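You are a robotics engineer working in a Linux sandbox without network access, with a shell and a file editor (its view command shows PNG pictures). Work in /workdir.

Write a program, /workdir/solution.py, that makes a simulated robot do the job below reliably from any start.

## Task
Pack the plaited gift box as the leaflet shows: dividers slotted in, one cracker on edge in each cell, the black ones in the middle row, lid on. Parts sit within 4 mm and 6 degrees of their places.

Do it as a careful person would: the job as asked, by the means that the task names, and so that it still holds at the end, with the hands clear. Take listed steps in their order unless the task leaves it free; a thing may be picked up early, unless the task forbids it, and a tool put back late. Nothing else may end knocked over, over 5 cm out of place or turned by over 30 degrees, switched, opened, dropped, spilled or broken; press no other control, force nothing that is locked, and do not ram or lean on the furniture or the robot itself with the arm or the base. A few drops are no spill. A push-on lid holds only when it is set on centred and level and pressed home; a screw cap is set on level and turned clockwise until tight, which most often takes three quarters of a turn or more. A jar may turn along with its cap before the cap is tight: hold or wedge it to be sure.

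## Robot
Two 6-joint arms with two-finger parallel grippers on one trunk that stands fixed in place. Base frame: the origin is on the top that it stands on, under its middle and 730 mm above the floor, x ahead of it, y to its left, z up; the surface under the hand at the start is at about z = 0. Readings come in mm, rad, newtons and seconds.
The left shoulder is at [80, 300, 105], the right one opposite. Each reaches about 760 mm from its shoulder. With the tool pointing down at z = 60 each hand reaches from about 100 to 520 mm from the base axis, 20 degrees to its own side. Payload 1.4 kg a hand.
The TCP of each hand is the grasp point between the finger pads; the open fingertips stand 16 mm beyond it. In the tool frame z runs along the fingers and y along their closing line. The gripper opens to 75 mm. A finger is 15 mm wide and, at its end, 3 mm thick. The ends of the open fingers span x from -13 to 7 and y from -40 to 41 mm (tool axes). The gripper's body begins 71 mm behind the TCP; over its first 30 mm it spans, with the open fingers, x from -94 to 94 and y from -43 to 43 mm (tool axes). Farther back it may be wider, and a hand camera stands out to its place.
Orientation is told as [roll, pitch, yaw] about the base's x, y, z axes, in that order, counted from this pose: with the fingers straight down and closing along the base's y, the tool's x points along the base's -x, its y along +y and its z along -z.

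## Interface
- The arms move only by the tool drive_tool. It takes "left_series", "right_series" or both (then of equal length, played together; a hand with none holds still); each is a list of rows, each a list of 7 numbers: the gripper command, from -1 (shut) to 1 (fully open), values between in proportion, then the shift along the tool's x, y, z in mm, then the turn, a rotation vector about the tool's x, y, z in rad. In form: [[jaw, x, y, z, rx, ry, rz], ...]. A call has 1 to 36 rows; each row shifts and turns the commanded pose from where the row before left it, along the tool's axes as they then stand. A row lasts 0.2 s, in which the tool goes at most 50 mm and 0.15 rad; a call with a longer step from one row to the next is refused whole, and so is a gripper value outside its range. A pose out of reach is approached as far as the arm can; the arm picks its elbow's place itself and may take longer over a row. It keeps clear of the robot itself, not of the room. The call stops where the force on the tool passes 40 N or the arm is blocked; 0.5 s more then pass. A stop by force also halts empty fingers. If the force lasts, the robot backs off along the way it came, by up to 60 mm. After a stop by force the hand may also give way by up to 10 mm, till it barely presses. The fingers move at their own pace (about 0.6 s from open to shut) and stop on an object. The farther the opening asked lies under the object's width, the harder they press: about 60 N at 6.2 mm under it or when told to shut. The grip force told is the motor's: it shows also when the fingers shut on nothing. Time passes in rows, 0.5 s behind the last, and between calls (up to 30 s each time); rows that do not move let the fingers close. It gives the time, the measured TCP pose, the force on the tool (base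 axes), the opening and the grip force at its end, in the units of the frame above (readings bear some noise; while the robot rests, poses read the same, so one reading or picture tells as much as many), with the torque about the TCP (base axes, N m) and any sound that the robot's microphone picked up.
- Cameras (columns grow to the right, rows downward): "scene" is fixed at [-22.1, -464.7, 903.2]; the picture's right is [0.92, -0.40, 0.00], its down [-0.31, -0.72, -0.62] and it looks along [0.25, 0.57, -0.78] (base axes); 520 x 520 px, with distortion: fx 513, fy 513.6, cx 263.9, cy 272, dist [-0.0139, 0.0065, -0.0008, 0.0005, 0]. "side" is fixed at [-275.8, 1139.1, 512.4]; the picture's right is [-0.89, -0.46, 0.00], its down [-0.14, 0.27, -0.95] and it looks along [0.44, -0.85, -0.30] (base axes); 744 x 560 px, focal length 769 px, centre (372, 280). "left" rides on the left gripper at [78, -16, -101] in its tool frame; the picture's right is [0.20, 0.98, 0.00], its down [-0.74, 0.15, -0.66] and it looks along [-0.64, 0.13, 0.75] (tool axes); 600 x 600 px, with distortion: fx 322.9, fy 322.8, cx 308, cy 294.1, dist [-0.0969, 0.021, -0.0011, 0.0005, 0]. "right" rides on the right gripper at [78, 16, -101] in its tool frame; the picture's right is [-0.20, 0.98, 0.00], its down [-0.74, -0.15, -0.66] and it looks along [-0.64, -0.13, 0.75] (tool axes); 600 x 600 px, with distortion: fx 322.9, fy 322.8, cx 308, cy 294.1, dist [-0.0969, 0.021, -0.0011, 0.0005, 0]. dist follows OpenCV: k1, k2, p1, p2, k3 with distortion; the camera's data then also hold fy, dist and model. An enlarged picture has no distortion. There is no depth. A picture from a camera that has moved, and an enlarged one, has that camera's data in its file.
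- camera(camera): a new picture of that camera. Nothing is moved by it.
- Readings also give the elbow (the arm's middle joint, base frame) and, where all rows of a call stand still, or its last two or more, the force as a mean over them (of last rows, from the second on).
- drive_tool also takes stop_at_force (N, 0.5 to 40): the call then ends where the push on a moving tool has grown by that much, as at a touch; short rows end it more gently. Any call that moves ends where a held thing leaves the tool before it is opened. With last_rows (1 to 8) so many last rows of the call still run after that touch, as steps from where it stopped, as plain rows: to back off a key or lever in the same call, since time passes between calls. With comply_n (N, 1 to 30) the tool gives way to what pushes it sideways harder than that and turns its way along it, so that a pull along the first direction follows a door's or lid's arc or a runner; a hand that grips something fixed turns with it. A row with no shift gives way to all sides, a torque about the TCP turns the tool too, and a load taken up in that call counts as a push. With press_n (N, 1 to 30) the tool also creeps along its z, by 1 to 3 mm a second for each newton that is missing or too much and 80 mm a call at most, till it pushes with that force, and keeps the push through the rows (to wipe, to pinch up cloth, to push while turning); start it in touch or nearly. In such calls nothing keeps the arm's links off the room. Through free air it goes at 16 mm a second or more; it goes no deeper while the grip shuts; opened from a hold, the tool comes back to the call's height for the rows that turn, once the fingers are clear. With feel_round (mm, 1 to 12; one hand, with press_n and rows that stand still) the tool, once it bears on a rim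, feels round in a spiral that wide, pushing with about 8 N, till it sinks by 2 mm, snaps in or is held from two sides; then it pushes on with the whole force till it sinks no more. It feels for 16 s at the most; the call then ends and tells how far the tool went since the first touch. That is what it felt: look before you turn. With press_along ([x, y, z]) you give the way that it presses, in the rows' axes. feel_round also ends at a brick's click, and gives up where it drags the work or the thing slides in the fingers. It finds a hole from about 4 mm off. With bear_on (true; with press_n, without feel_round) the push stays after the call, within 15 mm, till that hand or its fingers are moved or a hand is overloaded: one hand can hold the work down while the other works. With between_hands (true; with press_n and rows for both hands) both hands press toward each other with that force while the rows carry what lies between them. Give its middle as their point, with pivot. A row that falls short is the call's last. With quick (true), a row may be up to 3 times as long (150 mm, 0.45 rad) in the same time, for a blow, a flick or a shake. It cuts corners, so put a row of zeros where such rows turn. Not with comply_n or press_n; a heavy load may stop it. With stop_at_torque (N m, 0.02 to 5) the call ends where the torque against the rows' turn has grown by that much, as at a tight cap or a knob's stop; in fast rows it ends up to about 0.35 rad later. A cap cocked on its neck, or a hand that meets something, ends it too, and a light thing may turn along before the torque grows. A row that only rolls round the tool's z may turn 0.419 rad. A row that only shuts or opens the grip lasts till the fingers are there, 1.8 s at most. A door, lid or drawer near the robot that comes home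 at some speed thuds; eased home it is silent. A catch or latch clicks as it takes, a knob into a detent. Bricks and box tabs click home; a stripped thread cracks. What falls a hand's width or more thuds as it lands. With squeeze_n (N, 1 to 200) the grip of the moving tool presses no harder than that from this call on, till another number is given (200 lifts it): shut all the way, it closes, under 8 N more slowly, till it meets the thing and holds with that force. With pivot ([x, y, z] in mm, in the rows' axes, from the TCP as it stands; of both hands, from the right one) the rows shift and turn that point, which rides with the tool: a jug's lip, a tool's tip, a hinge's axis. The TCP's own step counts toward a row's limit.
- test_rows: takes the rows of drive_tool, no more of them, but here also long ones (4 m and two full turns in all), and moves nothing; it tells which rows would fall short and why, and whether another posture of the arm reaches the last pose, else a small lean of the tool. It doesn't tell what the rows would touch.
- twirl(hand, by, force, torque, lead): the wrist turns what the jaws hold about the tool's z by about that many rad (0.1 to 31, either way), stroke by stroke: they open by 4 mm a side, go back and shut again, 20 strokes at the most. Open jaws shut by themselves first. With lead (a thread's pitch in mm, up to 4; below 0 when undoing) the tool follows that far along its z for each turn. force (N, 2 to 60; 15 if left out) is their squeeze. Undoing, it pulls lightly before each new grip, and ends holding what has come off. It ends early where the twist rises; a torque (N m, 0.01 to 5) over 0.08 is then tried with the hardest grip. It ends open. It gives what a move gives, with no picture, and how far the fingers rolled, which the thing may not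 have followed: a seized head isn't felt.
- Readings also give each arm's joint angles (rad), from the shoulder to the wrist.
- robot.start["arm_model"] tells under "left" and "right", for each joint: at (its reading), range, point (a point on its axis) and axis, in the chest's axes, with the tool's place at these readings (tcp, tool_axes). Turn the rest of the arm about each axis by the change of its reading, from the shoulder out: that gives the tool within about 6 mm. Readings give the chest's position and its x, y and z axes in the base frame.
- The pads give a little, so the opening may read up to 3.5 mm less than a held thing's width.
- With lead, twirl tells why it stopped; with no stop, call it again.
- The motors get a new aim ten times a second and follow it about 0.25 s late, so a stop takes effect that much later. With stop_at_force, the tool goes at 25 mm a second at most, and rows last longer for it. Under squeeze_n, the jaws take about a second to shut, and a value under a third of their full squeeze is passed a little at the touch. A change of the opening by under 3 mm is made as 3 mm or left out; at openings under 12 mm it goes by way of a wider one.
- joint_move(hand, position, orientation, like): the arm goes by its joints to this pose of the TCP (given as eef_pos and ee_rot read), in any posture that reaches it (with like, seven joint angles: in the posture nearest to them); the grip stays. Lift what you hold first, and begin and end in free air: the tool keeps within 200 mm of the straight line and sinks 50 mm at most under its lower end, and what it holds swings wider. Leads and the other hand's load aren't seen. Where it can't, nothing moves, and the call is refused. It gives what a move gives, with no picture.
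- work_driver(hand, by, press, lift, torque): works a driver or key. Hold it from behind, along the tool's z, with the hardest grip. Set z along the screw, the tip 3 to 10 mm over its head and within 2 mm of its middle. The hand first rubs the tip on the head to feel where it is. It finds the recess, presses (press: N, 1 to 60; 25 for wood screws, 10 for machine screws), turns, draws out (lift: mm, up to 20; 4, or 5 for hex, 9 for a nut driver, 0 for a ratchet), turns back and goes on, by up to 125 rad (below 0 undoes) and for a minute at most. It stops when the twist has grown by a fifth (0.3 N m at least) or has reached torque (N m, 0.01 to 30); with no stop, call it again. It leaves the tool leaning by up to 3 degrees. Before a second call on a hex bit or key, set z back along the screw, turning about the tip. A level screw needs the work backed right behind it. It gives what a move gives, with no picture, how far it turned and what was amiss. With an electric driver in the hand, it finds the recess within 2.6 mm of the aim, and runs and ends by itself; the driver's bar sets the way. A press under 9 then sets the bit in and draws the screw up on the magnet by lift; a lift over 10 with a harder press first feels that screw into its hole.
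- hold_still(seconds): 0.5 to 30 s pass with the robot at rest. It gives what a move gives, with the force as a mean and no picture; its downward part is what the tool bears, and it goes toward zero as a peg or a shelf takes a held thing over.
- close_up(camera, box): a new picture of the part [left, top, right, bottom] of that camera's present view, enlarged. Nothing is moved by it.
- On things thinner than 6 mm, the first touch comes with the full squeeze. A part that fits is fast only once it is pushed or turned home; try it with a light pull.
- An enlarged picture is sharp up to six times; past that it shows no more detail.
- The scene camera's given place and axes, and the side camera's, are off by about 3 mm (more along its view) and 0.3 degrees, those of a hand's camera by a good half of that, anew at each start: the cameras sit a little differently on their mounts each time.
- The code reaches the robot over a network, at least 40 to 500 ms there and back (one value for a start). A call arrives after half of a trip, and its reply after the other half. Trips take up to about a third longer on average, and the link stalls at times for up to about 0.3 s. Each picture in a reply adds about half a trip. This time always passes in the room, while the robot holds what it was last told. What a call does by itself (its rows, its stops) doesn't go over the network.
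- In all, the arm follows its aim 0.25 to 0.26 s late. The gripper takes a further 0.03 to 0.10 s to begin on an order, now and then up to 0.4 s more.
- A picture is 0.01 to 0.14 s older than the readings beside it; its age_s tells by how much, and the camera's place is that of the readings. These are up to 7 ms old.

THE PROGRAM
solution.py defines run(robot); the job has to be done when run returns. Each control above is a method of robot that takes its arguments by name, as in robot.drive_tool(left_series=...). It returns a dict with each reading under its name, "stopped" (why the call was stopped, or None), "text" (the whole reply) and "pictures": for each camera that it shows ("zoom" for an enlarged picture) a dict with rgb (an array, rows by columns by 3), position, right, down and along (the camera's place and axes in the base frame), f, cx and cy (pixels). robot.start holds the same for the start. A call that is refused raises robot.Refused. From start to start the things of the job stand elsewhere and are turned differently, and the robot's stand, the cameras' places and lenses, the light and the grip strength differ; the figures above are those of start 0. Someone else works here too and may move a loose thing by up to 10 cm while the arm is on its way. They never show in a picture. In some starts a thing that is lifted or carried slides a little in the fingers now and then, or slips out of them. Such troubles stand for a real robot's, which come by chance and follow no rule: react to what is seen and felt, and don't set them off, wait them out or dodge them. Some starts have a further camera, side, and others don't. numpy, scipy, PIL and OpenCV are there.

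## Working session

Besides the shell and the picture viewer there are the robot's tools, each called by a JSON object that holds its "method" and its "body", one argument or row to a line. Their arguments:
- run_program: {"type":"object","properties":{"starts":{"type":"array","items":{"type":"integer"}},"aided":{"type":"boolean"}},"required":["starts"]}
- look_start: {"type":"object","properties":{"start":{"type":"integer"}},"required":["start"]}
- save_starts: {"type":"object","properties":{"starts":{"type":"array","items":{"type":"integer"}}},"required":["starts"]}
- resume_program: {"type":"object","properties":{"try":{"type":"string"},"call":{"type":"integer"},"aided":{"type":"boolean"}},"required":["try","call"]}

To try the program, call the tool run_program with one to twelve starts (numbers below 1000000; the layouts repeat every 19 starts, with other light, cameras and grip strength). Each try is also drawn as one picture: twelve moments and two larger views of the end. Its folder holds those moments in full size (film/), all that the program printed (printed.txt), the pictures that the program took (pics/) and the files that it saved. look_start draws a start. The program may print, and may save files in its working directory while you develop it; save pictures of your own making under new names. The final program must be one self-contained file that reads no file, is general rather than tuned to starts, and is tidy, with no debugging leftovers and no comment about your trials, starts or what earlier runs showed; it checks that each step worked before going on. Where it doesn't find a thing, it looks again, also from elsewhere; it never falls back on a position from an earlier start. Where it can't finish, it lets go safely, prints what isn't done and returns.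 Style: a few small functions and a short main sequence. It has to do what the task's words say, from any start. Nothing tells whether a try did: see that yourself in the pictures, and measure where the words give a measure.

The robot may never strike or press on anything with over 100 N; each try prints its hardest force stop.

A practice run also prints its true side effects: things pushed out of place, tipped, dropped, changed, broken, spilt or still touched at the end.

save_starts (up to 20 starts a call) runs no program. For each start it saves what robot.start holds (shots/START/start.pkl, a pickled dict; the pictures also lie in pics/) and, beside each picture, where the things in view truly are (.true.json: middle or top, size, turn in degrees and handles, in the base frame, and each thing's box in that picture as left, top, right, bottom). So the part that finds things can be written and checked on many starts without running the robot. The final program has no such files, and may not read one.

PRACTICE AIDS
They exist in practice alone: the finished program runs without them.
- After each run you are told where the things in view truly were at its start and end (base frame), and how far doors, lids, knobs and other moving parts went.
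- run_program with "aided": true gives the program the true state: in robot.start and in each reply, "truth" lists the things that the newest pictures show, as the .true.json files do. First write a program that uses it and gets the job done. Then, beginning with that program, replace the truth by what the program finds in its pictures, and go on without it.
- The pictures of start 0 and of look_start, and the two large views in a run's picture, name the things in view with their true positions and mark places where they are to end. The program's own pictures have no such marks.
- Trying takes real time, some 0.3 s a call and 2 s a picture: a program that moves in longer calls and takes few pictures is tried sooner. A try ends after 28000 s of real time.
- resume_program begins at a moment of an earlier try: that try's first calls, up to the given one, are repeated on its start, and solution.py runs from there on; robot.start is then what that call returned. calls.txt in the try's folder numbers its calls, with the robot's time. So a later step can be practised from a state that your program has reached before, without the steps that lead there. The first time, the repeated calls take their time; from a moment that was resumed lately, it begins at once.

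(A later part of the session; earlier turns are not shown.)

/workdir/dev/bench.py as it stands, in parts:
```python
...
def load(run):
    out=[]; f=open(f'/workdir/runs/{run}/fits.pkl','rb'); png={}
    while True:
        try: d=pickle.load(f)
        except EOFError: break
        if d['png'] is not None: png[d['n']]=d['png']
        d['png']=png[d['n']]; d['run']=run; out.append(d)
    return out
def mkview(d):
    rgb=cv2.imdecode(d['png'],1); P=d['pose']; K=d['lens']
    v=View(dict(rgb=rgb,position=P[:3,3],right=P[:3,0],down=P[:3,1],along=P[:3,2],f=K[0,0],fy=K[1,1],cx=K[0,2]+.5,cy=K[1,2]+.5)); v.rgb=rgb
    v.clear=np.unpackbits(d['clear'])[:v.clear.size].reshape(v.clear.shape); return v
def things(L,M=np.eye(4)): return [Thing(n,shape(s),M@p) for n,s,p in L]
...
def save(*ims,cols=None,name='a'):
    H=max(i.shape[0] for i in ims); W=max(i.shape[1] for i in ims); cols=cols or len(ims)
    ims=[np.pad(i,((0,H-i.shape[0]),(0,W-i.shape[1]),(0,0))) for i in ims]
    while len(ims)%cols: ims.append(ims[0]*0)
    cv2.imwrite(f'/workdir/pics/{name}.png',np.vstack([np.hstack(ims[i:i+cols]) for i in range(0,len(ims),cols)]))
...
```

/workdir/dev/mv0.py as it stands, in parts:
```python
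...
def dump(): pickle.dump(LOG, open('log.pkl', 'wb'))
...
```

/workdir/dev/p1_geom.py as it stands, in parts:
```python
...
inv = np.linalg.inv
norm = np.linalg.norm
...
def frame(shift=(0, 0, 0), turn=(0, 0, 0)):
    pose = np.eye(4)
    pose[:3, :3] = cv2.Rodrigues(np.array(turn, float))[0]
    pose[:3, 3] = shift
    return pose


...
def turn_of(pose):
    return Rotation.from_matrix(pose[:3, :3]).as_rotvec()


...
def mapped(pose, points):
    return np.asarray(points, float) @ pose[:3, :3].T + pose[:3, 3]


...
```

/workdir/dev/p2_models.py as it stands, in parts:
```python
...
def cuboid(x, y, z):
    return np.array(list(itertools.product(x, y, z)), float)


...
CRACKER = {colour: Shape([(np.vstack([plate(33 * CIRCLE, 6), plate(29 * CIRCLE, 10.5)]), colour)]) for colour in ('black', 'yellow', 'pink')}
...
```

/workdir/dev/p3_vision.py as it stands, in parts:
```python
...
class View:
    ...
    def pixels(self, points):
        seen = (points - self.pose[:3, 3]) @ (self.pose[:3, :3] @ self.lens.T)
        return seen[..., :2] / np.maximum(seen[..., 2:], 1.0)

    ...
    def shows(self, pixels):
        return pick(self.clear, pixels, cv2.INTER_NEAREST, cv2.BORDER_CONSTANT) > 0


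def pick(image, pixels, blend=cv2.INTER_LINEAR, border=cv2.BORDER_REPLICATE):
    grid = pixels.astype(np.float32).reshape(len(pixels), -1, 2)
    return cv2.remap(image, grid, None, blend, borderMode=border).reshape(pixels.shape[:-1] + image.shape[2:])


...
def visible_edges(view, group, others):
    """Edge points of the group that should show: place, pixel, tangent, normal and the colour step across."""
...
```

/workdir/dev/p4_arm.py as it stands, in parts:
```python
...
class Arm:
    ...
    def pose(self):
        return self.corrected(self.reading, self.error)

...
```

```bash
cd /workdir/dev; cat > an24.py <<'EOF'
import pickle,numpy as np,collections
np.set_printoptions(precision=2,suppress=True,linewidth=200)
C=pickle.load(open('/tmp/hold.pkl','rb'))
X=[];Y=[]
for c in C:
    sg=np.sign(c['cam'][0]); S=np.array([sg,sg,1])
    c['t']=c['te'][c['hs']>40].mean(0)*S; c['tl']=c['te'][c['hs']<15].mean(0)*S
    c['ray']=np.degrees(np.arctan2(abs(c['cam'][0]),c['cam'][2]))
    c['d']=(c['pin'][-1]-c['pre'])@c['R']*S; c['d2']=(c['pin'][-1]-c['pin'][-2])@c['R']*S;c['d3']=(c['pin'][-2]-c['pin'][-3])@c['R']*S
    c['wander']=c['pin'].std(0)
T=np.array([c['t'] for c in C]); TL=np.array([c['tl'] for c in C]); print('high',T.mean(0),T.std(0),'low',TL.mean(0),TL.std(0),'diff',(TL-T).mean(0),(TL-T).std(0)); print(np.corrcoef(T.T))
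ray=np.array([c['ray'] for c in C]); print('ray',np.percentile(ray,[0,10,25,50,75,90,100]))
for lo,hi in((0,25),(25,35),(35,42),(42,48),(48,90)):
    m=(ray>=lo)&(ray<hi)
    if m.any(): print(lo,m.sum(),T[m].mean(0),T[m].std(0),'low',TL[m].mean(0),TL[m].std(0))
for k in('d','d2','d3'):
    D=np.array([c[k] for c in C]); print(k,D.mean(0),D.std(0),'corr',[round(np.corrcoef(D[:,i],T[:,i])[0,1],2) for i in range(3)],'slope',[round(np.polyfit(D[:,i],T[:,i],1)[0],2) for i in range(3)])
for key in(lambda c:c['side'],lambda c:c['name'],lambda c:(c['side'],int(np.sign(c['src'][1]-0)),int(np.sign(c['eye'][1]-c['src'][1])))):
    G=collections.defaultdict(list)
    for c in C: G[key(c)].append(np.r_[c['t'],c['tl'],c['ray']])
    for k in sorted(G): print(k,len(G[k]),np.mean(G[k],0),np.std(G[k],0))
G=collections.defaultdict(list)
for c in C: G[c['run']].append(c)
for k in G: print(k,' '.join('%s%s r%d x%+.1f z%+.1f |'%(c['side'][0],c['name'][0],c['ray'],c['tl'][0],c['tl'][2]) for c in G[k]))
EOF
python3 an24.py
```

```text
high [-0.18  0.19  0.82] [1.2  0.83 1.38] low [-0.31  0.1   0.68] [1.23 0.6  1.42] diff [-0.14 -0.09 -0.14] [0.46 0.52 0.48]
[[ 1.    0.14 -0.02]
 [ 0.14  1.   -0.04]
 [-0.02 -0.04  1.  ]]
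ray [13.36 40.41 40.72 41.07 41.69 48.78 57.39]
0 1 [-0.96  0.74 -1.66] [0. 0. 0.] low [-1.62 -0.15 -1.81] [0. 0. 0.]
25 2 [0.84 1.28 2.76] [0.4  0.08 0.83] low [1.21 0.42 2.8 ] [0.16 0.42 0.02]
35 96 [-0.2   0.24  0.71] [1.15 0.78 1.44] low [-0.4   0.17  0.58] [1.15 0.59 1.49]
42 12 [-0.49  0.48  0.98] [1.32 0.74 1.09] low [-0.68  0.14  0.79] [1.07 0.53 1.09]
48 17 [ 0.08 -0.42  1.22] [1.34 0.89 0.87] low [ 0.31 -0.35  1.05] [1.47 0.5  0.77]
d [-0.02 -0.16 -0.71] [0.61 0.76 1.33] corr [np.float64(0.2), np.float64(-0.15), np.float64(0.14)] slope [np.float64(0.39), np.float64(-0.16), np.float64(0.15)]
d2 [0.02 0.02 0.01] [0.11 0.09 0.06] corr [np.float64(-0.02), np.float64(0.09), np.float64(0.15)] slope [np.float64(-0.21), np.float64(0.83), np.float64(3.4)]
d3 [-0.01 -0.01  0.01] [0.07 0.09 0.12] corr [np.float64(0.05), np.float64(-0.02), np.float64(0.09)] slope [np.float64(0.85), np.float64(-0.17), np.float64(1.1)]
left 40 [-0.89  0.09  0.67 -1.01  0.19  0.53 42.42] [1.08 0.56 1.25 1.05 0.48 1.22 3.1 ]
right 88 [ 0.15  0.24  0.88  0.    0.06  0.75 42.14] [1.11 0.93 1.43 1.17 0.64 1.49 5.44]
black 43 [ 0.01  0.21  1.   -0.13  0.17  0.85 43.05] [1.12 0.69 0.88 1.2  0.5  0.93 4.45]
pink 44 [-0.56  0.25  0.67 -0.72  0.19  0.65 41.14] [1.22 0.94 1.64 1.16 0.62 1.74 5.84]
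yellow 41 [ 0.04  0.11  0.78 -0.07 -0.07  0.53 42.54] [1.16 0.83 1.48 1.22 0.63 1.44 3.68]
('left', -1, 1) 5 [-1.86 -0.43  1.41 -1.49 -0.4   1.18 49.44] [0.5  0.3  0.64 0.47 0.36 0.87 2.99]
('left', 1, -1) 2 [-1.57  0.19  1.5  -1.76  0.4   1.44 40.75] [0.11 0.16 0.36 0.01 0.2  0.04 0.2 ]
('left', 1, 1) 33 [-0.7   0.16  0.5  -0.89  0.27  0.37 41.46] [1.09 0.57 1.29 1.1  0.44 1.24 1.32]
('right', -1, -1) 34 [ 0.11  0.56  0.86 -0.04  0.35  0.67 40.2 ] [1.01 0.75 1.25 1.03 0.63 1.3  2.39]
('right', -1, 1) 28 [-0.2  -0.16  0.73 -0.39 -0.2   0.56 40.02] [1.03 0.77 1.94 1.05 0.45 2.08 5.16]
('right', 1, -1) 26 [ 0.56  0.25  1.09  0.47 -0.05  1.06 46.97] [1.17 1.11 0.89 1.3  0.67 0.71 5.58]
124 rb r43 x-2.0 z+0.4 | rb r40 x-1.4 z+0.4 | ry r48 x-1.1 z+1.5 | ry r40 x-1.8 z+0.9 | lp r42 x-1.2 z-0.9 | lp r52 x-2.3 z-0.1 |
320 rb r53 x-0.4 z+0.9 | rb r40 x-0.5 z+0.8 | ly r41 x-0.2 z+0.9 | ry r41 x-0.4 z+1.3 | lp r41 x+1.2 z-3.8 | rp r40 x-1.5 z-5.0 |
321 rb r55 x+2.5 z+0.5 | rb r40 x+2.1 z+0.7 | ly r41 x-1.6 z+0.9 | ry r40 x+1.8 z+1.2 | lp r41 x-0.2 z+0.4 | lp r46 x-1.6 z+1.9 |
322 rb r49 x+0.8 z+0.8 | rb r41 x+0.8 z+1.2 | ly r40 x-1.2 z+0.2 | ry r41 x-0.6 z-1.9 | rp r41 x+0.2 z+0.4 | lp r40 x-1.5 z-3.5 |
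325 lb r41 x-1.8 z+2.0 | rb r41 x-0.3 z-2.5 | ry r51 x+1.9 z+0.5 | ry r40 x+0.2 z+2.3 | lp r40 x-1.6 z+0.3 | rp r40 x-1.4 z+0.4 |
326 lb r40 x-1.4 z+1.6 | rb r41 x+0.0 z+0.1 | ry r41 x+0.1 z+1.7 | ry r42 x+0.8 z-0.3 | lp r40 x-1.2 z+1.0 | rp r31 x+1.4 z+2.8 |
327 rb r48 x+2.5 z+1.5 | rb r40 x-1.7 z-0.5 | ly r41 x-0.9 z+0.5 | ry r41 x-0.6 z+1.7 | lp r41 x-0.3 z+0.1 | rp r40 x+0.3 z+1.2 |
332 lb r44 x-1.4 z+1.2 | rb r41 x+0.3 z+0.5 | ry r42 x+1.4 z+0.7 | ry r41 x+1.6 z+2.5 | rp r40 x+1.6 z+1.6 | rp r40 x+0.2 z+3.3 |
340 rb r57 x+0.8 z+0.1 | rb r41 x-0.6 z+1.1 | ly r40 x-2.9 z+1.4 | ry r41 x-0.6 z+1.6 | lp r41 x-2.8 z+0.8 | lp r45 x-1.0 z+2.4 |
341 rb r48 x+1.7 z+1.2 | rb r40 x+0.7 z+0.4 | ly r40 x-1.4 z-0.1 | ry r40 x-0.2 z+0.8 | rp r40 x+0.1 z+2.2 | lp r40 x-1.3 z+1.2 |
400 lb r40 x-0.1 z+0.9 | rb r41 x+0.6 z+0.8 | ry r41 x-0.1 z-1.4 | lp r41 x-1.1 z+0.7 | lp r52 x-1.2 z+1.1 |
401 lb r41 x+1.2 z+1.3 | rb r40 x-0.9 z+1.2 | ry r51 x+1.3 z+1.1 | lp r41 x+1.7 z+1.2 | rp r41 x-0.6 z+2.2 |
402 lb r40 x-1.6 z+1.2 | rb r41 x+0.5 z+0.0 | ry r40 x+3.1 z+0.0 | ry r40 x+2.1 z-0.2 | lp r40 x-1.3 z+0.1 | rp r32 x+1.1 z+2.8 |
403 rb r51 x-0.1 z+3.2 | rb r42 x-0.1 z+1.5 | ly r40 x-0.2 z+0.7 | rp r53 x-1.8 z+2.0 | rp r40 x-2.0 z+3.1 |
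404 rb r40 x+0.1 z+1.0 | rb r40 x-0.1 z+0.4 | ry r40 x+0.2 z+0.1 | ry r41 x-0.4 z+0.5 | rp r41 x+0.2 z+1.8 | rp r38 x-0.9 z+1.2 |
405 rb r35 x+0.5 z+1.0 | rb r40 x-1.2 z+0.7 | ry r40 x+0.9 z+1.3 | ry r40 x-1.9 z+1.1 | rp r40 x+0.4 z+0.6 | rp r40 x-2.6 z+2.2 |
406 lb r43 x-1.8 z-1.4 | rb r40 x+0.3 z+0.9 | ry r48 x+0.5 z+1.3 | ry r40 x-0.3 z-5.3 | lp r40 x-1.8 z+1.3 | rp r40 x-1.4 z-0.8 |
407 lb r40 x-1.8 z+1.4 | rb r41 x+1.5 z+0.8 | ly r41 x-0.5 z+0.5 | ry r40 x-1.1 z-3.7 | lp r40 x-1.8 z+1.5 | rp r41 x+0.6 z-1.2 |
408 lb r43 x-1.1 z+1.3 | rb r41 x+0.9 z+2.0 | ry r40 x+0.0 z+0.5 | ry r40 x-0.1 z+0.1 | rp r41 x-1.0 z+0.7 | rp r40 x+0.2 z+2.8 |
409 rb r40 x-1.9 z-0.3 | ry r48 x+0.1 z+0.1 | ry r40 x-0.0 z+1.0 | lp r41 x-2.4 z-0.1 | lp r50 x-1.3 z+0.7 |
410 rb r40 x-0.8 z+1.1 | rb r41 x-0.6 z+2.0 | ry r43 x-0.7 z+1.7 | ry r40 x-1.8 z+0.5 | lp r41 x+0.9 z-0.2 | rp r41 x-0.7 z+0.4 |
411 lb r47 x+0.7 z+1.0 | rb r41 x-0.6 z+2.4 | ry r57 x+1.5 z+1.4 | ry r41 x-0.0 z+2.2 | lp r40 x-0.0 z-0.2 | rp r13 x-1.6 z-1.8 |
```

```bash
cd /workdir/dev; ls -la /tmp/track.pkl; PYTHONPATH=.:$PYTHONPATH python3 an22.py '069*' '070*' '071*' | tail -8
```

```text
-rw-r--r-- 1 agent agent 223896212 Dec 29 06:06 /tmp/track.pkl
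128
[ -0.73 -30.55 151.01] [ -1.08 -33.42 151.2 ] [ -1.08 -33.42 151.04] 124 [-1.75  0.66  0.28]
[  1.93 -28.24 153.76] [  2.8 -26.6 153.7] [  2.58 -26.83 153.13] 320 [-1.13 -0.33 -4.18]
[  1.   -31.63 152.36] [  1.41 -30.99 151.87] [  0.98 -30.88 152.22] 322 [ 0.99 -0.2   0.25]
[ -0.33 -30.59 152.2 ] [ -1.15 -29.65 151.96] [ -1.   -29.82 151.79] 326 [ 1.18 -0.59  1.64]
[ -0.85 -28.4  152.2 ] [ -3.06 -27.1  151.17] [ -2.7  -27.36 151.25] 327 [ 0.13 -0.18  0.37]
[  3.46 -29.88 153.31] [  4.1  -28.51 152.19] [  4.09 -28.61 152.12] 340 [ 2.84 -0.03  1.25]
```

View /workdir/pics/a.png

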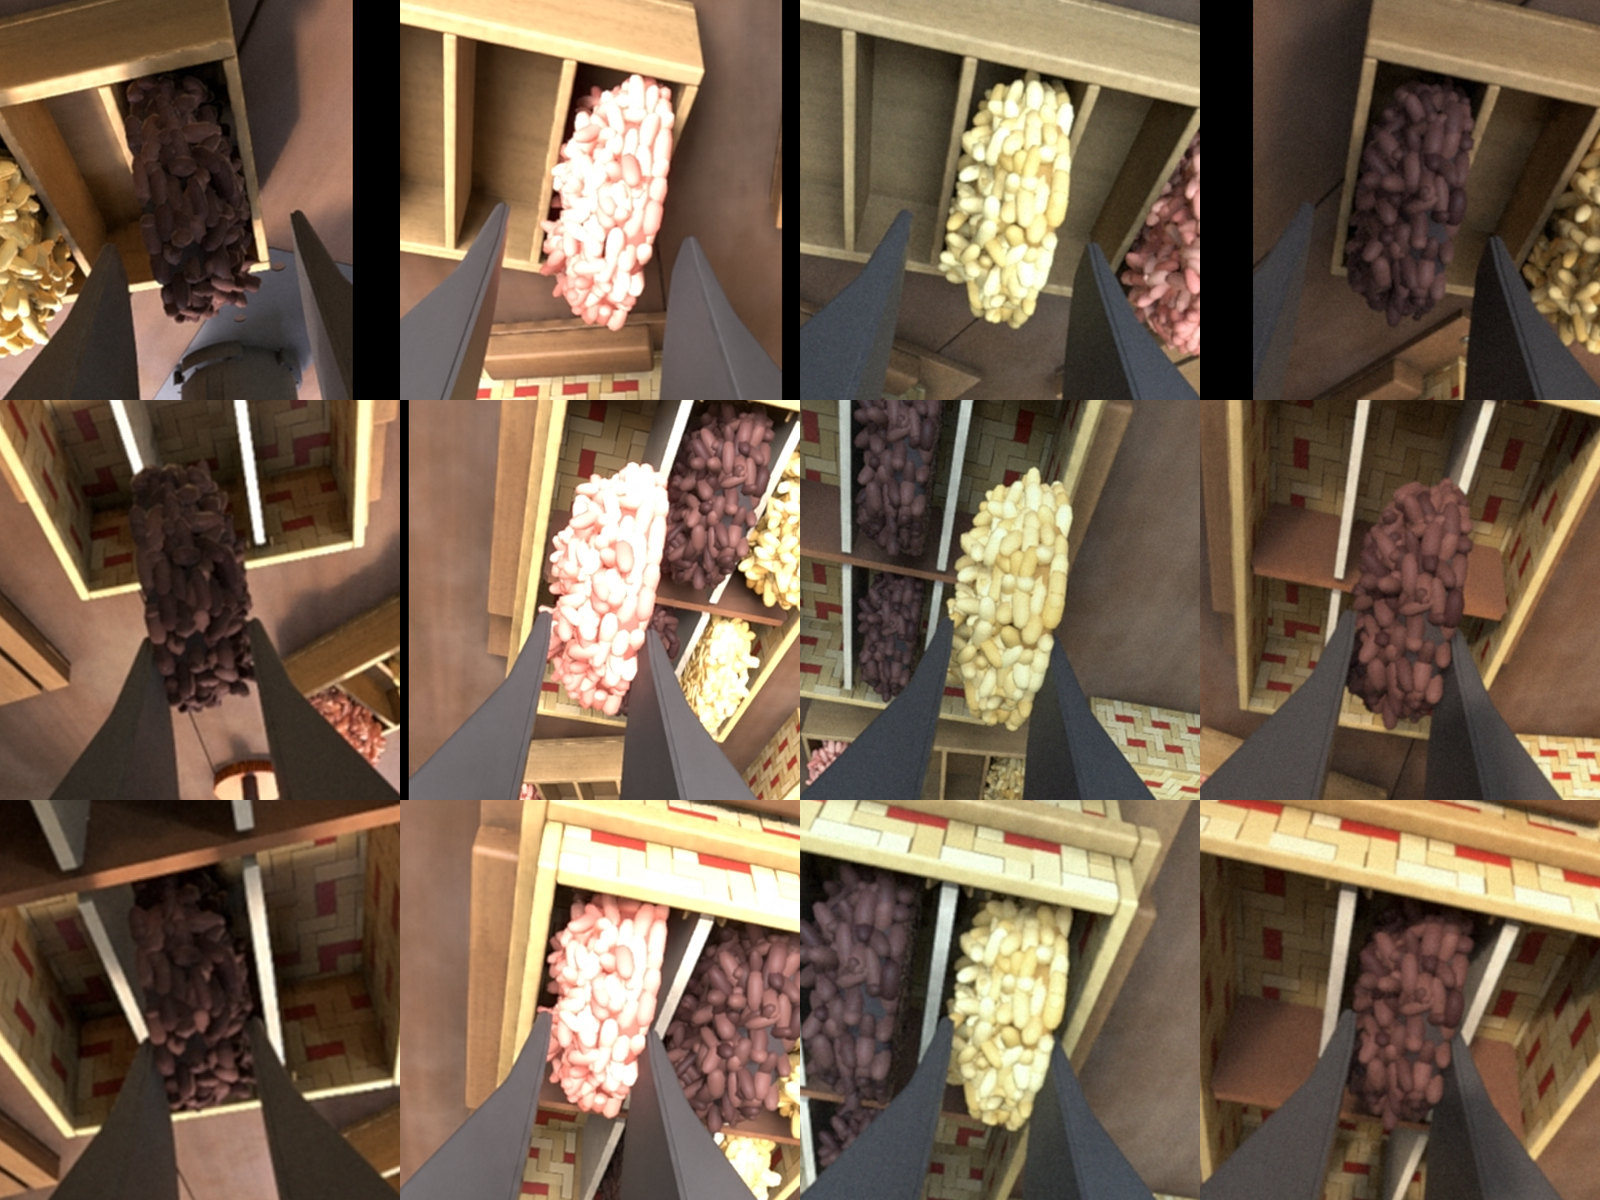

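```bash
cd /workdir/dev; cat > an25.py <<'EOF'
from bench import *
from scipy.optimize import least_squares
C=pickle.load(open('/tmp/track.pkl','rb'))
def grain(v,P):
    s=v.lens[0,0]/norm(P[:3,3]-v.pose[:3,3]); L=v.colours[...,2]
    h=cv2.GaussianBlur(L,(0,0),0.25*s)-cv2.GaussianBlur(L,(0,0),1.2*s)
    return h/np.sqrt(cv2.GaussianBlur(h*h,(0,0),2.5*s)+1e-5)
def track(v0,P0,v1,P1):
    eye=mapped(inv(P0),v0.pose[:3,3]); a0=np.arctan2(eye[0],eye[2])
    a,y=np.meshgrid(a0+np.linspace(-1.0,1.0,130),np.linspace(-8,8,30)); pts=np.c_[32*np.sin(a.ravel()),y.ravel(),32*np.cos(a.ravel())]
    p0=v0.pixels(mapped(P0,pts)); keep=v0.shows(p0)&v1.shows(v1.pixels(mapped(P1,pts))); pts,p0=pts[keep],p0[keep]
    g0=pick(grain(v0,P0),p0); G1=grain(v1,P1)
    ax=frame(turn=(0,a0,0))
    def M(q): return ax@frame(q[:3],q[3:])@inv(ax)
    sh=cuboid(np.arange(-7,7.1,.5),np.arange(-3,3.1,.5),[0])@ax[:3,:3].T
    sc=(pick(G1,v1.pixels(mapped(P1,pts[::3]+sh[:,None])))*g0[::3]).mean(1)
    q0=np.r_[sh[sc.argmax()]@ax[:3,:3],0,0,0]
    pr=np.array([3,2,2,.03,.06,.03])
    f=lambda q:np.r_[pick(G1,v1.pixels(mapped(P1@M(q*pr),pts)))-g0,3*q]
    def jac(q): return np.array([(f(q+e)-f(q-e))/0.06 for e in 0.03*np.eye(6)]).T
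    q=least_squares(f,q0/pr,jac,loss='soft_l1',max_nfev=30).x
    g1=f(q)[:-6]+g0
    return M(q*pr),np.corrcoef(g0,g1)[0,1],q*pr
R=[]
for r in C:
    d0=r['d0']; v0=mkview(d0); v0.pose=inv(d0['M'])@v0.pose; out=[]
    for d,P,te in r['later']:
        v=mkview(d); M,sc,q=track(v0,r['P0'],v,P); sg=np.sign(mapped(inv(P),v.pose[:3,3])[0]); out.append((M[:3,3]*(sg,sg,1),np.degrees(turn_of(M))*(sg,sg,1),sc))
    R.append(dict(run=r['run'],side=r['side'],name=r['name'],te=r['te']*(sg,sg,1),out=out))
pickle.dump(R,open('/tmp/tracked.pkl','wb'))
T=np.array([r['te'] for r in R])
for k in(0,1):
    D=np.array([r['out'][k][0] for r in R]); W=np.array([r['out'][k][1] for r in R]); S=np.array([r['out'][k][2] for r in R]); m=S>0.5
    print('score',np.percentile(S,[0,5,25,50,75]),'D',D[m].mean(0),D[m].std(0),'W',W[m].mean(0),W[m].std(0),'T',T[m].mean(0),T[m].std(0),'T-D',(T-D)[m].mean(0),(T-D)[m].std(0),'corr',[round(float(np.corrcoef(D[m,i],T[m,i])[0,1]),2) for i in range(3)])
for r in R[:40]: print(r['run'],r['side'][0],r['name'][0],r['te'],*r['out'][0],*r['out'][1])
EOF
time PYTHONPATH=.:$PYTHONPATH python3 an25.py
```

```text
score [0.3  0.4  0.7  0.77 0.84] D [ 0.19 -0.52 -0.01] [0.73 1.45 1.14] W [-0.13  0.1   0.12] [1.   0.52 0.42] T [-0.23  0.21  0.73] [1.2  0.7  1.41] T-D [-0.42  0.72  0.74] [1.27 1.57 1.18] corr [0.2, 0.05, 0.58]
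score [0.32 0.39 0.61 0.68 0.76] D [ 0.06 -0.42  0.04] [0.75 1.46 1.02] W [-0.    0.07  0.02] [0.8  0.72 0.4 ] T [-0.22  0.21  0.79] [1.2  0.7  1.31] T-D [-0.28  0.63  0.74] [1.46 1.56 1.14] corr [-0.06, 0.09, 0.55]
124 r b [-1.75  0.66  0.28] [-0.48 -1.19 -0.06] [-0.2  -0.73  0.03] 0.7534931959840265 [-0.56 -1.2  -0.26] [-0.24 -1.03  0.26] 0.7081876036868473
124 r b [-1.35  0.37  0.85] [0.72 0.17 0.26] [ 0.63 -0.15 -0.25] 0.7291845157771706 [1.25 0.21 0.97] [ 0.37 -1.22 -0.34] 0.6244478365446332
124 r y [-0.31 -1.65  2.57] [ 1.06 -1.68  0.12] [-2.46 -0.68  0.75] 0.7241563128748291 [ 0.53 -1.11  0.42] [-1.51  0.02  0.22] 0.6679124035836362
124 r y [-1.63  0.51  1.11] [0.59 0.77 0.71] [ 2.72  0.35 -1.1 ] 0.644353505539135 [-0.22  0.92  0.72] [ 2.64  1.56 -1.21] 0.5643180780553254
124 l p [-1.31 -0.19 -0.77] [-1.    2.48 -0.79] [-0.24  0.18 -0.  ] 0.7816486743119433 [-0.84  2.23 -0.28] [-0.06  0.37 -0.29] 0.7019953074766265
124 l p [-1.89 -0.74  0.41] [-0.39  2.29 -0.28] [-1.01 -0.03  0.39] 0.7409551464829599 [-0.16  2.38 -0.07] [-0.56  0.35  0.08] 0.6664826218750035
320 r b [-0.34 -0.14  1.12] [ 0.72 -0.06 -0.15] [ 1.1  -0.38  0.38] 0.7043364112713966 [0.53 0.27 0.03] [ 1.2  -0.13  0.06] 0.6084792129425246
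320 r b [-0.33 -0.73  0.97] [ 1.65 -1.67  1.79] [0.62 0.81 0.32] 0.3228356005348045 [ 1.87 -1.09  1.88] [ 1.54  0.71 -0.7 ] 0.3548178148389788
320 l y [-0.24  0.67  0.73] [-0.28  2.38 -0.55] [-2.62  0.02  1.11] 0.651972325668277 [-0.33  2.83 -0.  ] [-1.63  0.36  0.67] 0.5580027883644707
320 r y [-0.51 -0.78  1.79] [ 2.97 -1.8   2.5 ] [-0.57 -0.07  1.21] 0.34720297068586725 [ 3.14 -1.83  2.32] [-1.47 -0.09  1.  ] 0.4350290203230825
320 l p [ 1.13  0.33 -4.18] [ 1.1   1.27 -6.37] [-2.07 -1.29  0.59] 0.7563682029839578 [ 1.48  1.7  -4.83] [-0.75 -2.71  0.22] 0.7187227443460847
320 r p [-1.21 -0.37 -4.71] [ 2.63 -1.78 -1.39] [-1.05 -0.68  0.76] 0.5258256480798854 [ 2.05 -1.75 -0.37] [-0.41 -0.49  0.25] 0.46481384822946537
321 r b [2.63 0.05 0.63] [ 0.1  -0.16  0.14] [ 1.41 -0.14 -0.24] 0.7243463889032977 [-1.83 -0.69  0.07] [0.04 1.38 0.54] 0.6261907666733825
321 r b [ 2.35 -0.23  0.87] [ 0.52 -0.21 -0.49] [-0.5   0.15  0.37] 0.8758567385073753 [ 1.32  0.71 -0.12] [-0.7  -0.18  0.15] 0.7701948401738746
321 l y [-1.4   0.29  1.05] [-0.89 -0.89 -0.04] [-0.75  0.18  0.54] 0.9067654520964671 [-0.21 -0.78  0.5 ] [-0.38 -0.26  0.3 ] 0.8147175637483386
321 r y [ 1.86 -0.17  1.04] [ 0.86 -0.44  0.56] [-0.94 -0.06  0.06] 0.8264188758733334 [0.02 0.06 0.29] [-0.2   0.31 -0.19] 0.7475431512742409
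321 l p [-0.14  0.29  0.54] [ 0.24 -0.93 -0.13] [-0.17 -0.16  0.31] 0.8980312885895547 [ 0.35 -1.16  0.23] [0.07 0.13 0.08] 0.8535670542267089
321 l p [-1.49  0.03  1.56] [-0.62 -1.17  0.72] [0.25 0.07 0.15] 0.9376599368747389 [-0.17 -1.22  0.59] [ 0.01 -0.1   0.15] 0.8610296298504577
322 r b [ 0.79 -0.22  0.7 ] [ 0.81 -2.36  0.12] [-0.23 -0.44  0.53] 0.7814808351377687 [ 0.69 -1.74 -0.31] [ 0.4  -0.39  0.17] 0.6418906037134288
322 r b [0.75 0.51 1.4 ] [ 0.24 -1.4   0.62] [-0.87  0.15  0.16] 0.8848305078361878 [ 0.31 -1.03  0.34] [-0.34  0.03  0.01] 0.7573790198419569
322 l y [-0.99  0.2   0.25] [-0.42  0.34 -0.5 ] [-1.48  0.23  0.07] 0.8129924245016309 [ 0.54  0.36 -0.02] [-0.96 -0.24  0.05] 0.7331126019872939
322 r y [-0.54  1.01 -1.15] [ 0.57 -0.86  0.23] [ 1.33  0.2  -0.05] 0.8884915643618824 [-0.13 -0.45  0.75] [ 1.44  0.38 -0.08] 0.8088186477166281
322 r p [0.41 0.29 0.39] [-0.01 -2.61  0.21] [-0.11  0.02  0.36] 0.8708978360494914 [-0.32 -1.92  0.67] [0.1  0.18 0.22] 0.8479909570629335
322 l p [-0.96 -0.81 -3.53] [ 0.57  1.12 -4.49] [-1.55  0.14  0.29] 0.8828280288022843 [ 0.88  0.95 -3.87] [-1.16  0.18  0.15] 0.8362750846649871
325 l b [-1.62 -0.44  2.03] [-0.36 -1.16 -0.56] [-0.72  0.26 -0.12] 0.8646956535259065 [-0.23 -0.72  0.44] [-0.52  0.13 -0.42] 0.7351392600802364
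325 r b [-0.19 -0.51 -2.55] [-0.03 -1.91 -1.64] [ 1.34  0.52 -1.29] 0.40768272507647657 [-0.17 -2.73 -1.47] [ 0.05  0.7  -0.29] 0.37781271483590523
325 r y [1.72 0.01 0.63] [ 0.68 -0.36  0.24] [ 1.47 -0.23 -0.38] 0.7621280982594283 [-0.99 -0.83  0.78] [ 0.11  0.5  -0.03] 0.6426729882056303
325 r y [ 0.21 -0.14  2.06] [-0.2  -2.54  3.1 ] [1.06 1.13 0.69] 0.534225913604518 [-0.13 -3.01  3.01] [0.27 1.29 0.72] 0.546832487536768
325 l p [-1.71 -0.44  0.39] [-0.32 -2.32 -0.45] [-1.06  0.01  0.38] 0.8633943669882462 [-0.37 -1.51 -0.13] [-0.83 -0.26  0.19] 0.8028581900550423
325 r p [-1.22  1.04  0.  ] [-0.54 -3.14  1.76] [-0.38  0.57  0.97] 0.6396002310687926 [-0.59 -2.39  2.09] [0.22 0.64 0.56] 0.6149860107243632
326 l b [-1.18  0.59  1.64] [ 0.33 -0.19 -0.88] [-1.24 -0.37 -0.32] 0.7366615529663392 [ 1.54  0.41 -0.13] [-0.82 -1.63 -0.61] 0.6338410378196403
326 r b [0.03 0.89 0.19] [-0.47 -0.18  0.41] [ 0.32  0.29 -0.09] 0.7209283539958714 [-0.54 -0.79  0.21] [-0.16  0.19 -0.1 ] 0.6418443497017223
326 r y [ 0.73 -0.35  1.7 ] [ 0.09 -0.09  0.54] [ 0.28 -0.5   0.21] 0.6972056947303047 [-0.66 -0.62 -0.18] [ 0.43 -0.14  0.02] 0.6603540601570492
326 r y [1.22 0.59 0.24] [ 1.84 -3.52  3.19] [ 0.32 -0.19  1.4 ] 0.40065407035070255 [ 2.17 -2.58  3.16] [ 0.32 -1.02 -0.34] 0.38616887674002665
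326 l p [-1.4  -0.27  1.33] [ 0.18 -0.82 -0.05] [-1.08  0.66 -0.37] 0.7974284036634228 [ 1.45 -0.21  0.09] [-0.66 -0.39 -0.4 ] 0.7351760586530012
326 r p [0.86 1.04 3.25] [ 0.02 -1.13  0.22] [ 1.46  0.12 -0.02] 0.8027711138039683 [-0.23 -1.23 -0.03] [0.94 0.61 0.31] 0.8063336525945402
327 r b [1.86 0.37 1.49] [ 0.19  0.38 -0.04] [ 1.45 -0.09  0.19] 0.7701096773814199 [0.25 0.13 0.48] [ 0.29 -1.02  0.43] 0.6426717775238402
327 r b [-1.53 -0.31  0.46] [-3.62 -0.72  0.8 ] [-0.01  0.9   0.78] 0.2974077235774956 [ 1.24 -0.45  1.57] [ 0.92 -2.45 -0.84] 0.3166669526402917
327 l y [-0.96  0.    0.57] [ 0.99 -2.42 -1.09] [ 0.32 -0.43  0.38] 0.7980409860888673 [ 0.46 -1.97  0.03] [ 0.36 -0.47 -0.06] 0.6837916371062089
327 r y [-0.49  0.25  1.97] [-0.12 -0.46  2.7 ] [1.31 0.12 0.63] 0.319118105271546 [-0.48 -1.28  2.58] [0.43 0.04 0.6 ] 0.3906458447857719
real	0m22.012s
user	0m41.931s
sys	0m1.072s
```

```bash
cd /workdir/dev; cat > an26.py <<'EOF'
from bench import *
C=pickle.load(open('/tmp/track.pkl','rb'))
def sg(r): d,P,_=r['later'][0]; return np.sign(mapped(inv(P),d['pose'][:3,3])[0])
C.sort(key=lambda r:-abs(r['te'][0]))
ims=[]
for r in C[int(sys.argv[1]):int(sys.argv[1])+2]:
    print(r['run'],r['side'],r['name'],r['te']*(sg(r),sg(r),1),r['d0']['sc'])
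    for d in (r['d0'],r['later'][1][0]):
        v=mkview(d); g=things(d['group'],d['M']); im=cv2.resize(v.rgb[:,:,::-1],None,fx=1.3,fy=1.3,interpolation=cv2.INTER_CUBIC); print(v.rgb.shape,v.lens[0,0])
        for u in (visible_edges(v,g,things(d['others']))[1]+.5)*1.3-.5: cv2.circle(im,(int(u[0]*16),int(u[1]*16)),14,(255,255,0),-1,cv2.LINE_AA,4)
        ims.append(im)
save(*ims,cols=2)
EOF
PYTHONPATH=.:$PYTHONPATH python3 an26.py 0
```

```text
340 left yellow [-2.84  0.03  1.25] 0.3218088029680755
(600, 600, 3) 427.3
(600, 600, 3) 371.3
402 right yellow [ 2.76  0.66 -0.3 ] 0.38488292511943345
(600, 600, 3) 439.5
(600, 600, 3) 286.1
```

View /workdir/pics/a.png

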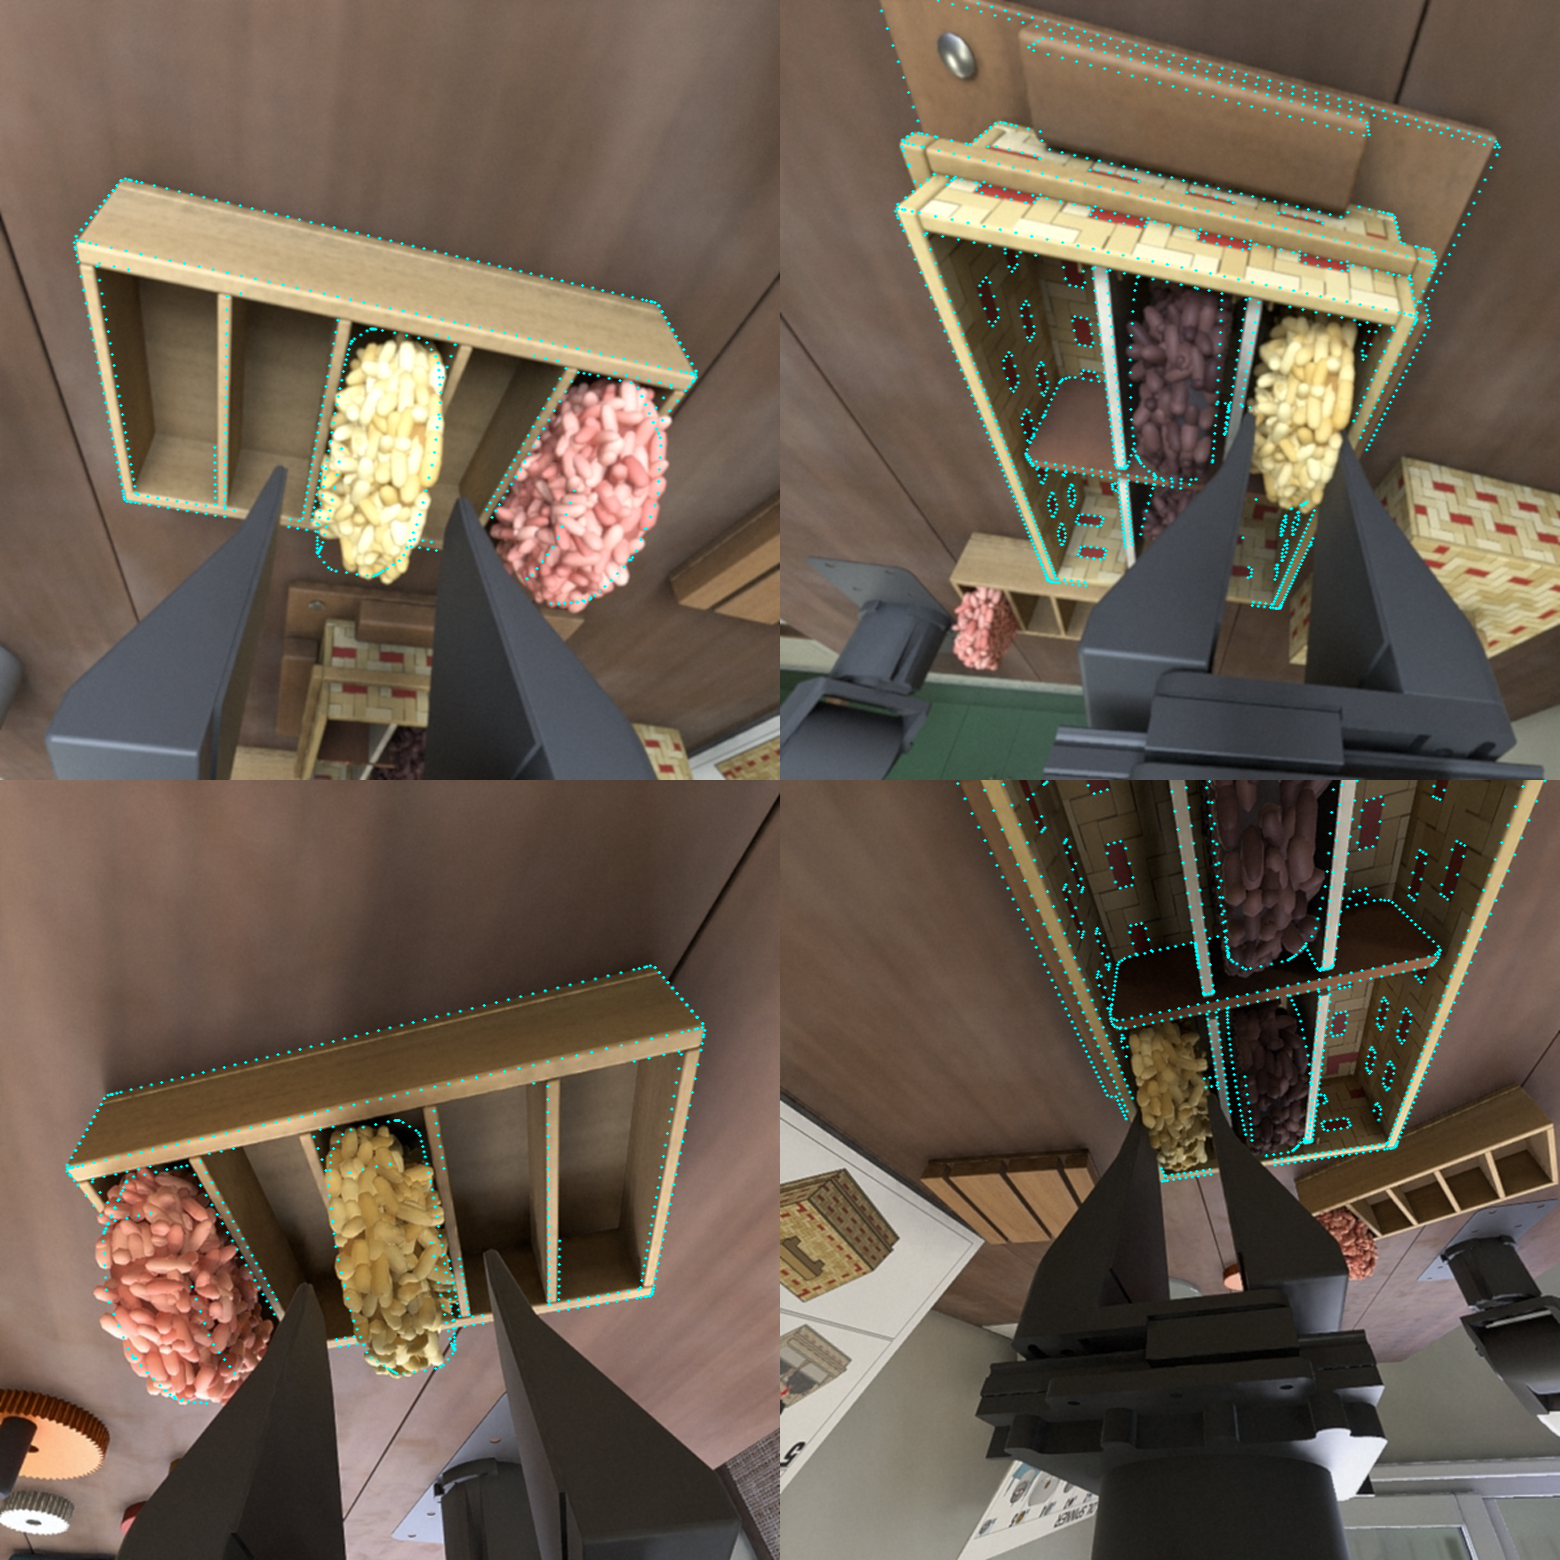

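```bash
cd /workdir; for r in 070_start340 071_start402; do echo $r; grep -n '^      T \|^== \|^GRIP' runs/$r/log.txt | awk '/== yellow/{c++} c<3' | grep -v '^[0-9]*:      T long\|^[0-9]*:      T short' | cut -c1-330 | head -40; done; ls shots | head; cat shots/$(ls shots | head -1)/pics/*scene*.true.json | head -c 1800
```

```text
070_start340
071_start402
1:      T lid(450,-299,36)y100 t0 long(464,75,27)y-98 t0 long(501,70,27)y-98 t0 short(426,80,27)y-98 t0 black(134,79,38)y-60 t90 yellow(183,106,38)y-60 t90 pink(231,134,38)y-60 t90 pink(198,-308,38)y-110 t90 black(251,-327,38)y-110 t90 yellow(304,-346,38)y-110 t90 cooling(251,-327,17)y-110 t0
12:== long left True [ 0.2  0.  -1. ] 23 [455.8  80.9   5. ] [0. 0. 1.]
15:      T slotted(174,155,9)y-98 t0 box(0,0,32)y-90 t0 cooling(-107,186,17)y-60 t0
52:GRIP [ 0.2  0.  -1.5 -0.1  0.1 -0. ] mount [-1.6  0.7  0.8] 16
101:      T box(0,-1,32)y-90 t0
146:== long left True [ 0.3  0.  -0.9] 23 [495.7  71.9   5. ] [0. 0. 1.]
184:GRIP [-0.4  0.3 -1.3 -0.4 -0.3  0.2] mount [-1.7  0.8  1. ] 36
278:== short left True [ 0.2  0.  -1. ] 23 [420.4  82.2   5. ] [0. 0. 1.]
348:GRIP [ 0.2  0.5 -1.5 -0.1  0.1 -0. ] mount [-1.9  0.8  1.2] 54
352:      T slotted(173,155,9)y-98 t0
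445:== black left True [ 0.2  0.  -1. ] 43 [127.9  82.9  38.5] [0. 0. 1.]
514:GRIP [-0.4  0.6  1.1 -0.1  0.3 -0.3] mount [-1.9  0.8  1.1] 72
642:      T black(0,38,44)y-90 t90
673:== black right True [-0.2  0.  -1. ] 43 [ 243.9 -318.8   38.5] [0. 0. 1.]
743:GRIP [ 0.1  0.5  0.7  0.2 -0.3  0.1] mount [ 1.5 -0.8  1.9] 16
831:      T black(-1,-42,45)y-90 t90
836:      T black(1,-41,43)y-90 t90
844:      T black(1,-40,44)y-90 t90
868:== yellow right True [-0.2  0.  -1. ] 43 [171.6  99.1  38.5] [0. 0. 1.]
909:GRIP [0.9 0.2 1.3 0.  0.2 0.1] mount [ 1.4 -1.1  2.8] 48
997:      T yellow(35,36,45)y-90 t91
1002:      T yellow(37,37,45)y-90 t91
1010:      T yellow(37,37,43)y-90 t90
1034:== yellow right True [ 0.2  0.  -1. ] 43 [ 296.7 -337.3   38.5] [0. 0. 1.]
1103:GRIP [ 0.3 -0.1  0.1 -0.2 -0.  -0.1] mount [ 1.5 -1.1  2.6] 76
1232:      T yellow(35,-44,43)y90 t90
1267:== pink left True [ 0.2  0.  -1. ] 43 [221.  126.7  38.5] [0. 0. 1.]
1337:GRIP [-0.4  0.4 -0.1 -0.1 -0.1  0.1] mount [-1.9  0.8  1.1] 100
1470:      T pink(-34,38,43)y-90 t90
1501:== pink right True [-0.  0. -1.] 43 [ 191.1 -300.2   38.5] [0. 0. 1.]
1535:GRIP [-0.3 -0.6 -1.  -0.1  0.1  0.2] mount [ 1.5 -1.1  2.6] 104
1634:      T pink(-35,-41,43)y-90 t90
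1658:== lid right True [-0.2  0.  -1. ] 36 [ 443. -292.    0.] [0. 0. 1.]
1731:GRIP [ 0.9 -0.4  1.1 -0.  -0.1 -0.2] mount [ 1.5 -1.1  2.7] 134
1736:      T lid(161,-220,67)y100 t0
1780:      T lid(-1,-2,130)y-90 t0
1787:      T lid(-5,5,128)y-90 t5
1795:      T lid(-4,2,121)y-90 t6
1803:      T lid(-4,2,115)y-90 t6
1811:      T lid(-4,3,108)y-90 t6
0
1
10
11
12
13
14
15
16
17
{"time_s": 0.0, "things": [{"name": "plaited lid", "centre": [433.0, -148.0, 36.0], "size": [174.0, 118.0, 71.0], "yaw": -78.0, "tilt": 0, "foot_top_z": [0.0, 71.0], "box": [362, 312, 440, 405]}, {"name": "long cream divider", "centre": [449.0, 294.0, 27.0], "size": [156.0, 3.0, 44.0], "yaw": -95.0, "tilt": 0, "foot_top_z": [5.0, 49.0], "box": [310, 198, 332, 240]}, {"name": "long cream divider", "centre": [487.0, 290.0, 27.0], "size": [156.0, 3.0, 44.0], "yaw": -95.0, "tilt": 0, "foot_top_z": [5.0, 49.0], "box": [320, 190, 348, 236]}, {"name": "short brown divider", "centre": [411.0, 297.0, 27.0], "size": [100.0, 3.0, 44.0], "yaw": -95.0, "tilt": 0, "foot_top_z": [5.0, 49.0], "box": [295, 194, 312, 235]}, {"name": "black fried cracker", "centre": [149.0, 237.0, 38.0], "size": [67.0, 67.0, 23.0], "yaw": -73.0, "tilt": 90, "foot_top_z": [5.0, 72.0], "box": [196, 248, 220, 278]}, {"name": "yellow fried cracker", "centre": [202.0, 254.0, 38.0], "size": [67.0, 67.0, 23.0], "yaw": -73.0, "tilt": 90, "foot_top_z": [5.0, 72.0], "box": [217, 236, 240, 263]}, {"name": "pink fried cracker", "centre": [255.0, 271.0, 38.0], "size": [67.0, 67.0, 23.0], "yaw": -73.0, "tilt": 90, "foot_top_z": [5.0, 72.0], "box": [236, 225, 260, 251]}, {"name": "pink fried cracker", "centre": [134.0, -159.0, 38.0], "size": [67.0, 67.0, 23.0], "yaw": -60.0, "tilt": 90, "foot_top_z": [5.0, 72.0], "box": [261, 411, 296, 442]}, {"name":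 "black fried cracker", "centre": [183.0, -131.0, 38.0], "size": [67.0, 67.0, 23.0], "yaw": -60.0, "tilt": 90, "foot_top_z": [5.0, 72.0], "box": [279, 387, 314, 419]}, {"name": "yellow fried cracker", "centre": [231.0, -102.0, 38.0], "size": [67.0, 67.0, 23.0], "yaw": -60.0, "tilt": 90, "foot_top_z": [5.0, 72.0], "box": [298, 364, 331, 393]}, {"name": "slotted block", "centgrep: runs/070_start340/log.txt: No such file or directory
```

```bash
cd /workdir/dev; cat > an27.py <<'EOF'
from bench import *
C=pickle.load(open('/tmp/track.pkl','rb')); R=pickle.load(open('/tmp/tracked.pkl','rb'))
for c,r in zip(C,R): c['r']=r
C.sort(key=lambda r:-abs(r['te'][0]))
rows=[]
for r in C[int(sys.argv[1]):int(sys.argv[1])+4]:
    print(r['run'],r['side'],r['name'],r['r']['te'],r['r']['out'][0],r['r']['out'][1])
    ims=[]
    for k,(d,P,te) in enumerate([(r['d0'],r['P0'],np.zeros(3))]+r['later']):
        v=mkview(d); cam=inv(d['M'])@v.pose if k==0 else v.pose; rel=inv(cam)@P
        if k==0: c=rel[:3,3]/rel[2,3]
        K=np.array([[700,0,200-700*c[0]],[0,700,250-700*c[1]],[0,0,1]]); im=cv2.warpPerspective(cv2.imdecode(d['png'],1)[:,:,::-1].copy(),K@inv(v.lens),(400,500),flags=cv2.INTER_CUBIC)
        for t,col in((np.zeros(3),(255,255,0)),(te,(0,255,0))):
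            u=mapped(rel,CRACKER['pink'].corners+t)@K.T; cv2.polylines(im,[cv2.convexHull((u[:,:2]/u[:,2:]).astype(np.int32))],True,col,1)
        ims.append(im); print('   ',rel[:3,3],te,np.degrees(turn_of(d['M'])),mapped(d['M'],P[:3,3])-P[:3,3])
    rows.append(np.vstack(ims))
cv2.imwrite('/workdir/pics/a.png',np.hstack(rows))
EOF
PYTHONPATH=.:$PYTHONPATH python3 an27.py 0
```

```text
340 left yellow [-2.84  0.03  1.25] (array([ 0.15,  0.91, -0.01]), array([-1.16, -0.04,  0.59]), np.float64(0.8812191628820629)) (array([0.96, 1.08, 0.59]), array([-1.06, -0.57,  0.61]), np.float64(0.7902623659633261))
    [  3.46 -29.88 153.31] [0. 0. 0.] [ 0.05 -0.03 -0.03] [ 0.05 -0.55 -0.24]
    [  4.1  -28.51 152.19] [ 2.7 -0.4  0.8] [ 0.09 -0.11 -0.01] [-0.39 -0.34  0.  ]
    [  4.09 -28.61 152.12] [ 2.8 -0.2  1.7] [ 0.    0.13 -0.08] [-0.15 -0.63 -0.16]
402 right yellow [ 2.76  0.66 -0.3 ] (array([ 1.05, -1.21,  0.1 ]), array([ 1.11, -0.01,  0.4 ]), np.float64(0.7740246745859087)) (array([ 0.35, -1.96, -0.09]), array([ 0.58, -0.28,  0.9 ]), np.float64(0.6856316624642603))
    [ -1.31 -29.14 153.6 ] [0. 0. 0.] [ 0.02 -0.   -0.01] [-0.37  0.18  0.02]
    [ -2.58 -29.   154.94] [ 2.9  1.4 -1. ] [ 0.24 -0.02  0.02] [-0.2  -0.09  0.22]
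    [ -3.21 -29.33 154.46] [3.  0.8 0.4] [ 0.07 -0.05 -0.07] [-0.13  0.13  0.01]
321 right black [2.63 0.05 0.63] (array([ 0.1 , -0.16,  0.14]), array([ 1.41, -0.14, -0.24]), np.float64(0.7243463889032977)) (array([-1.83, -0.69,  0.07]), array([0.04, 1.38, 0.54]), np.float64(0.6261907666733825))
    [ -3.79 -37.7  147.1 ] [0. 0. 0.] [-0.   -0.02 -0.06] [ 0.35 -0.04 -0.28]
    [ -3.24 -37.63 147.28] [ 2.7 -0.2  1.1] [ 0.22 -0.3   0.06] [-0.61 -0.19  0.22]
    [ -3.17 -37.82 147.34] [ 2.9 -0.2  0.3] [ 0.07 -0.06 -0.02] [-0.09  0.28 -0.23]
340 left pink [-2.59 -0.13  0.7 ] (array([-0.19,  0.72, -0.5 ]), array([-0.36, -0.14,  0.52]), np.float64(0.9056127921381113)) (array([1.5 , 1.17, 0.43]), array([-0.18, -1.38,  0.4 ]), np.float64(0.8101078136000233))
    [  3.19 -28.04 152.26] [0. 0. 0.] [-0.1  -0.12  0.15] [-0.16  0.49 -0.06]
    [  3.99 -26.64 151.16] [ 1.9 -0.2  0.3] [-0.05  0.17 -0.07] [-0.33 -0.19  0.26]
    [  4.04 -26.56 151.5 ] [ 2.4 -0.2  1.2] [ 0.08 -0.24 -0.02] [ 0.44  0.71 -0.34]
```

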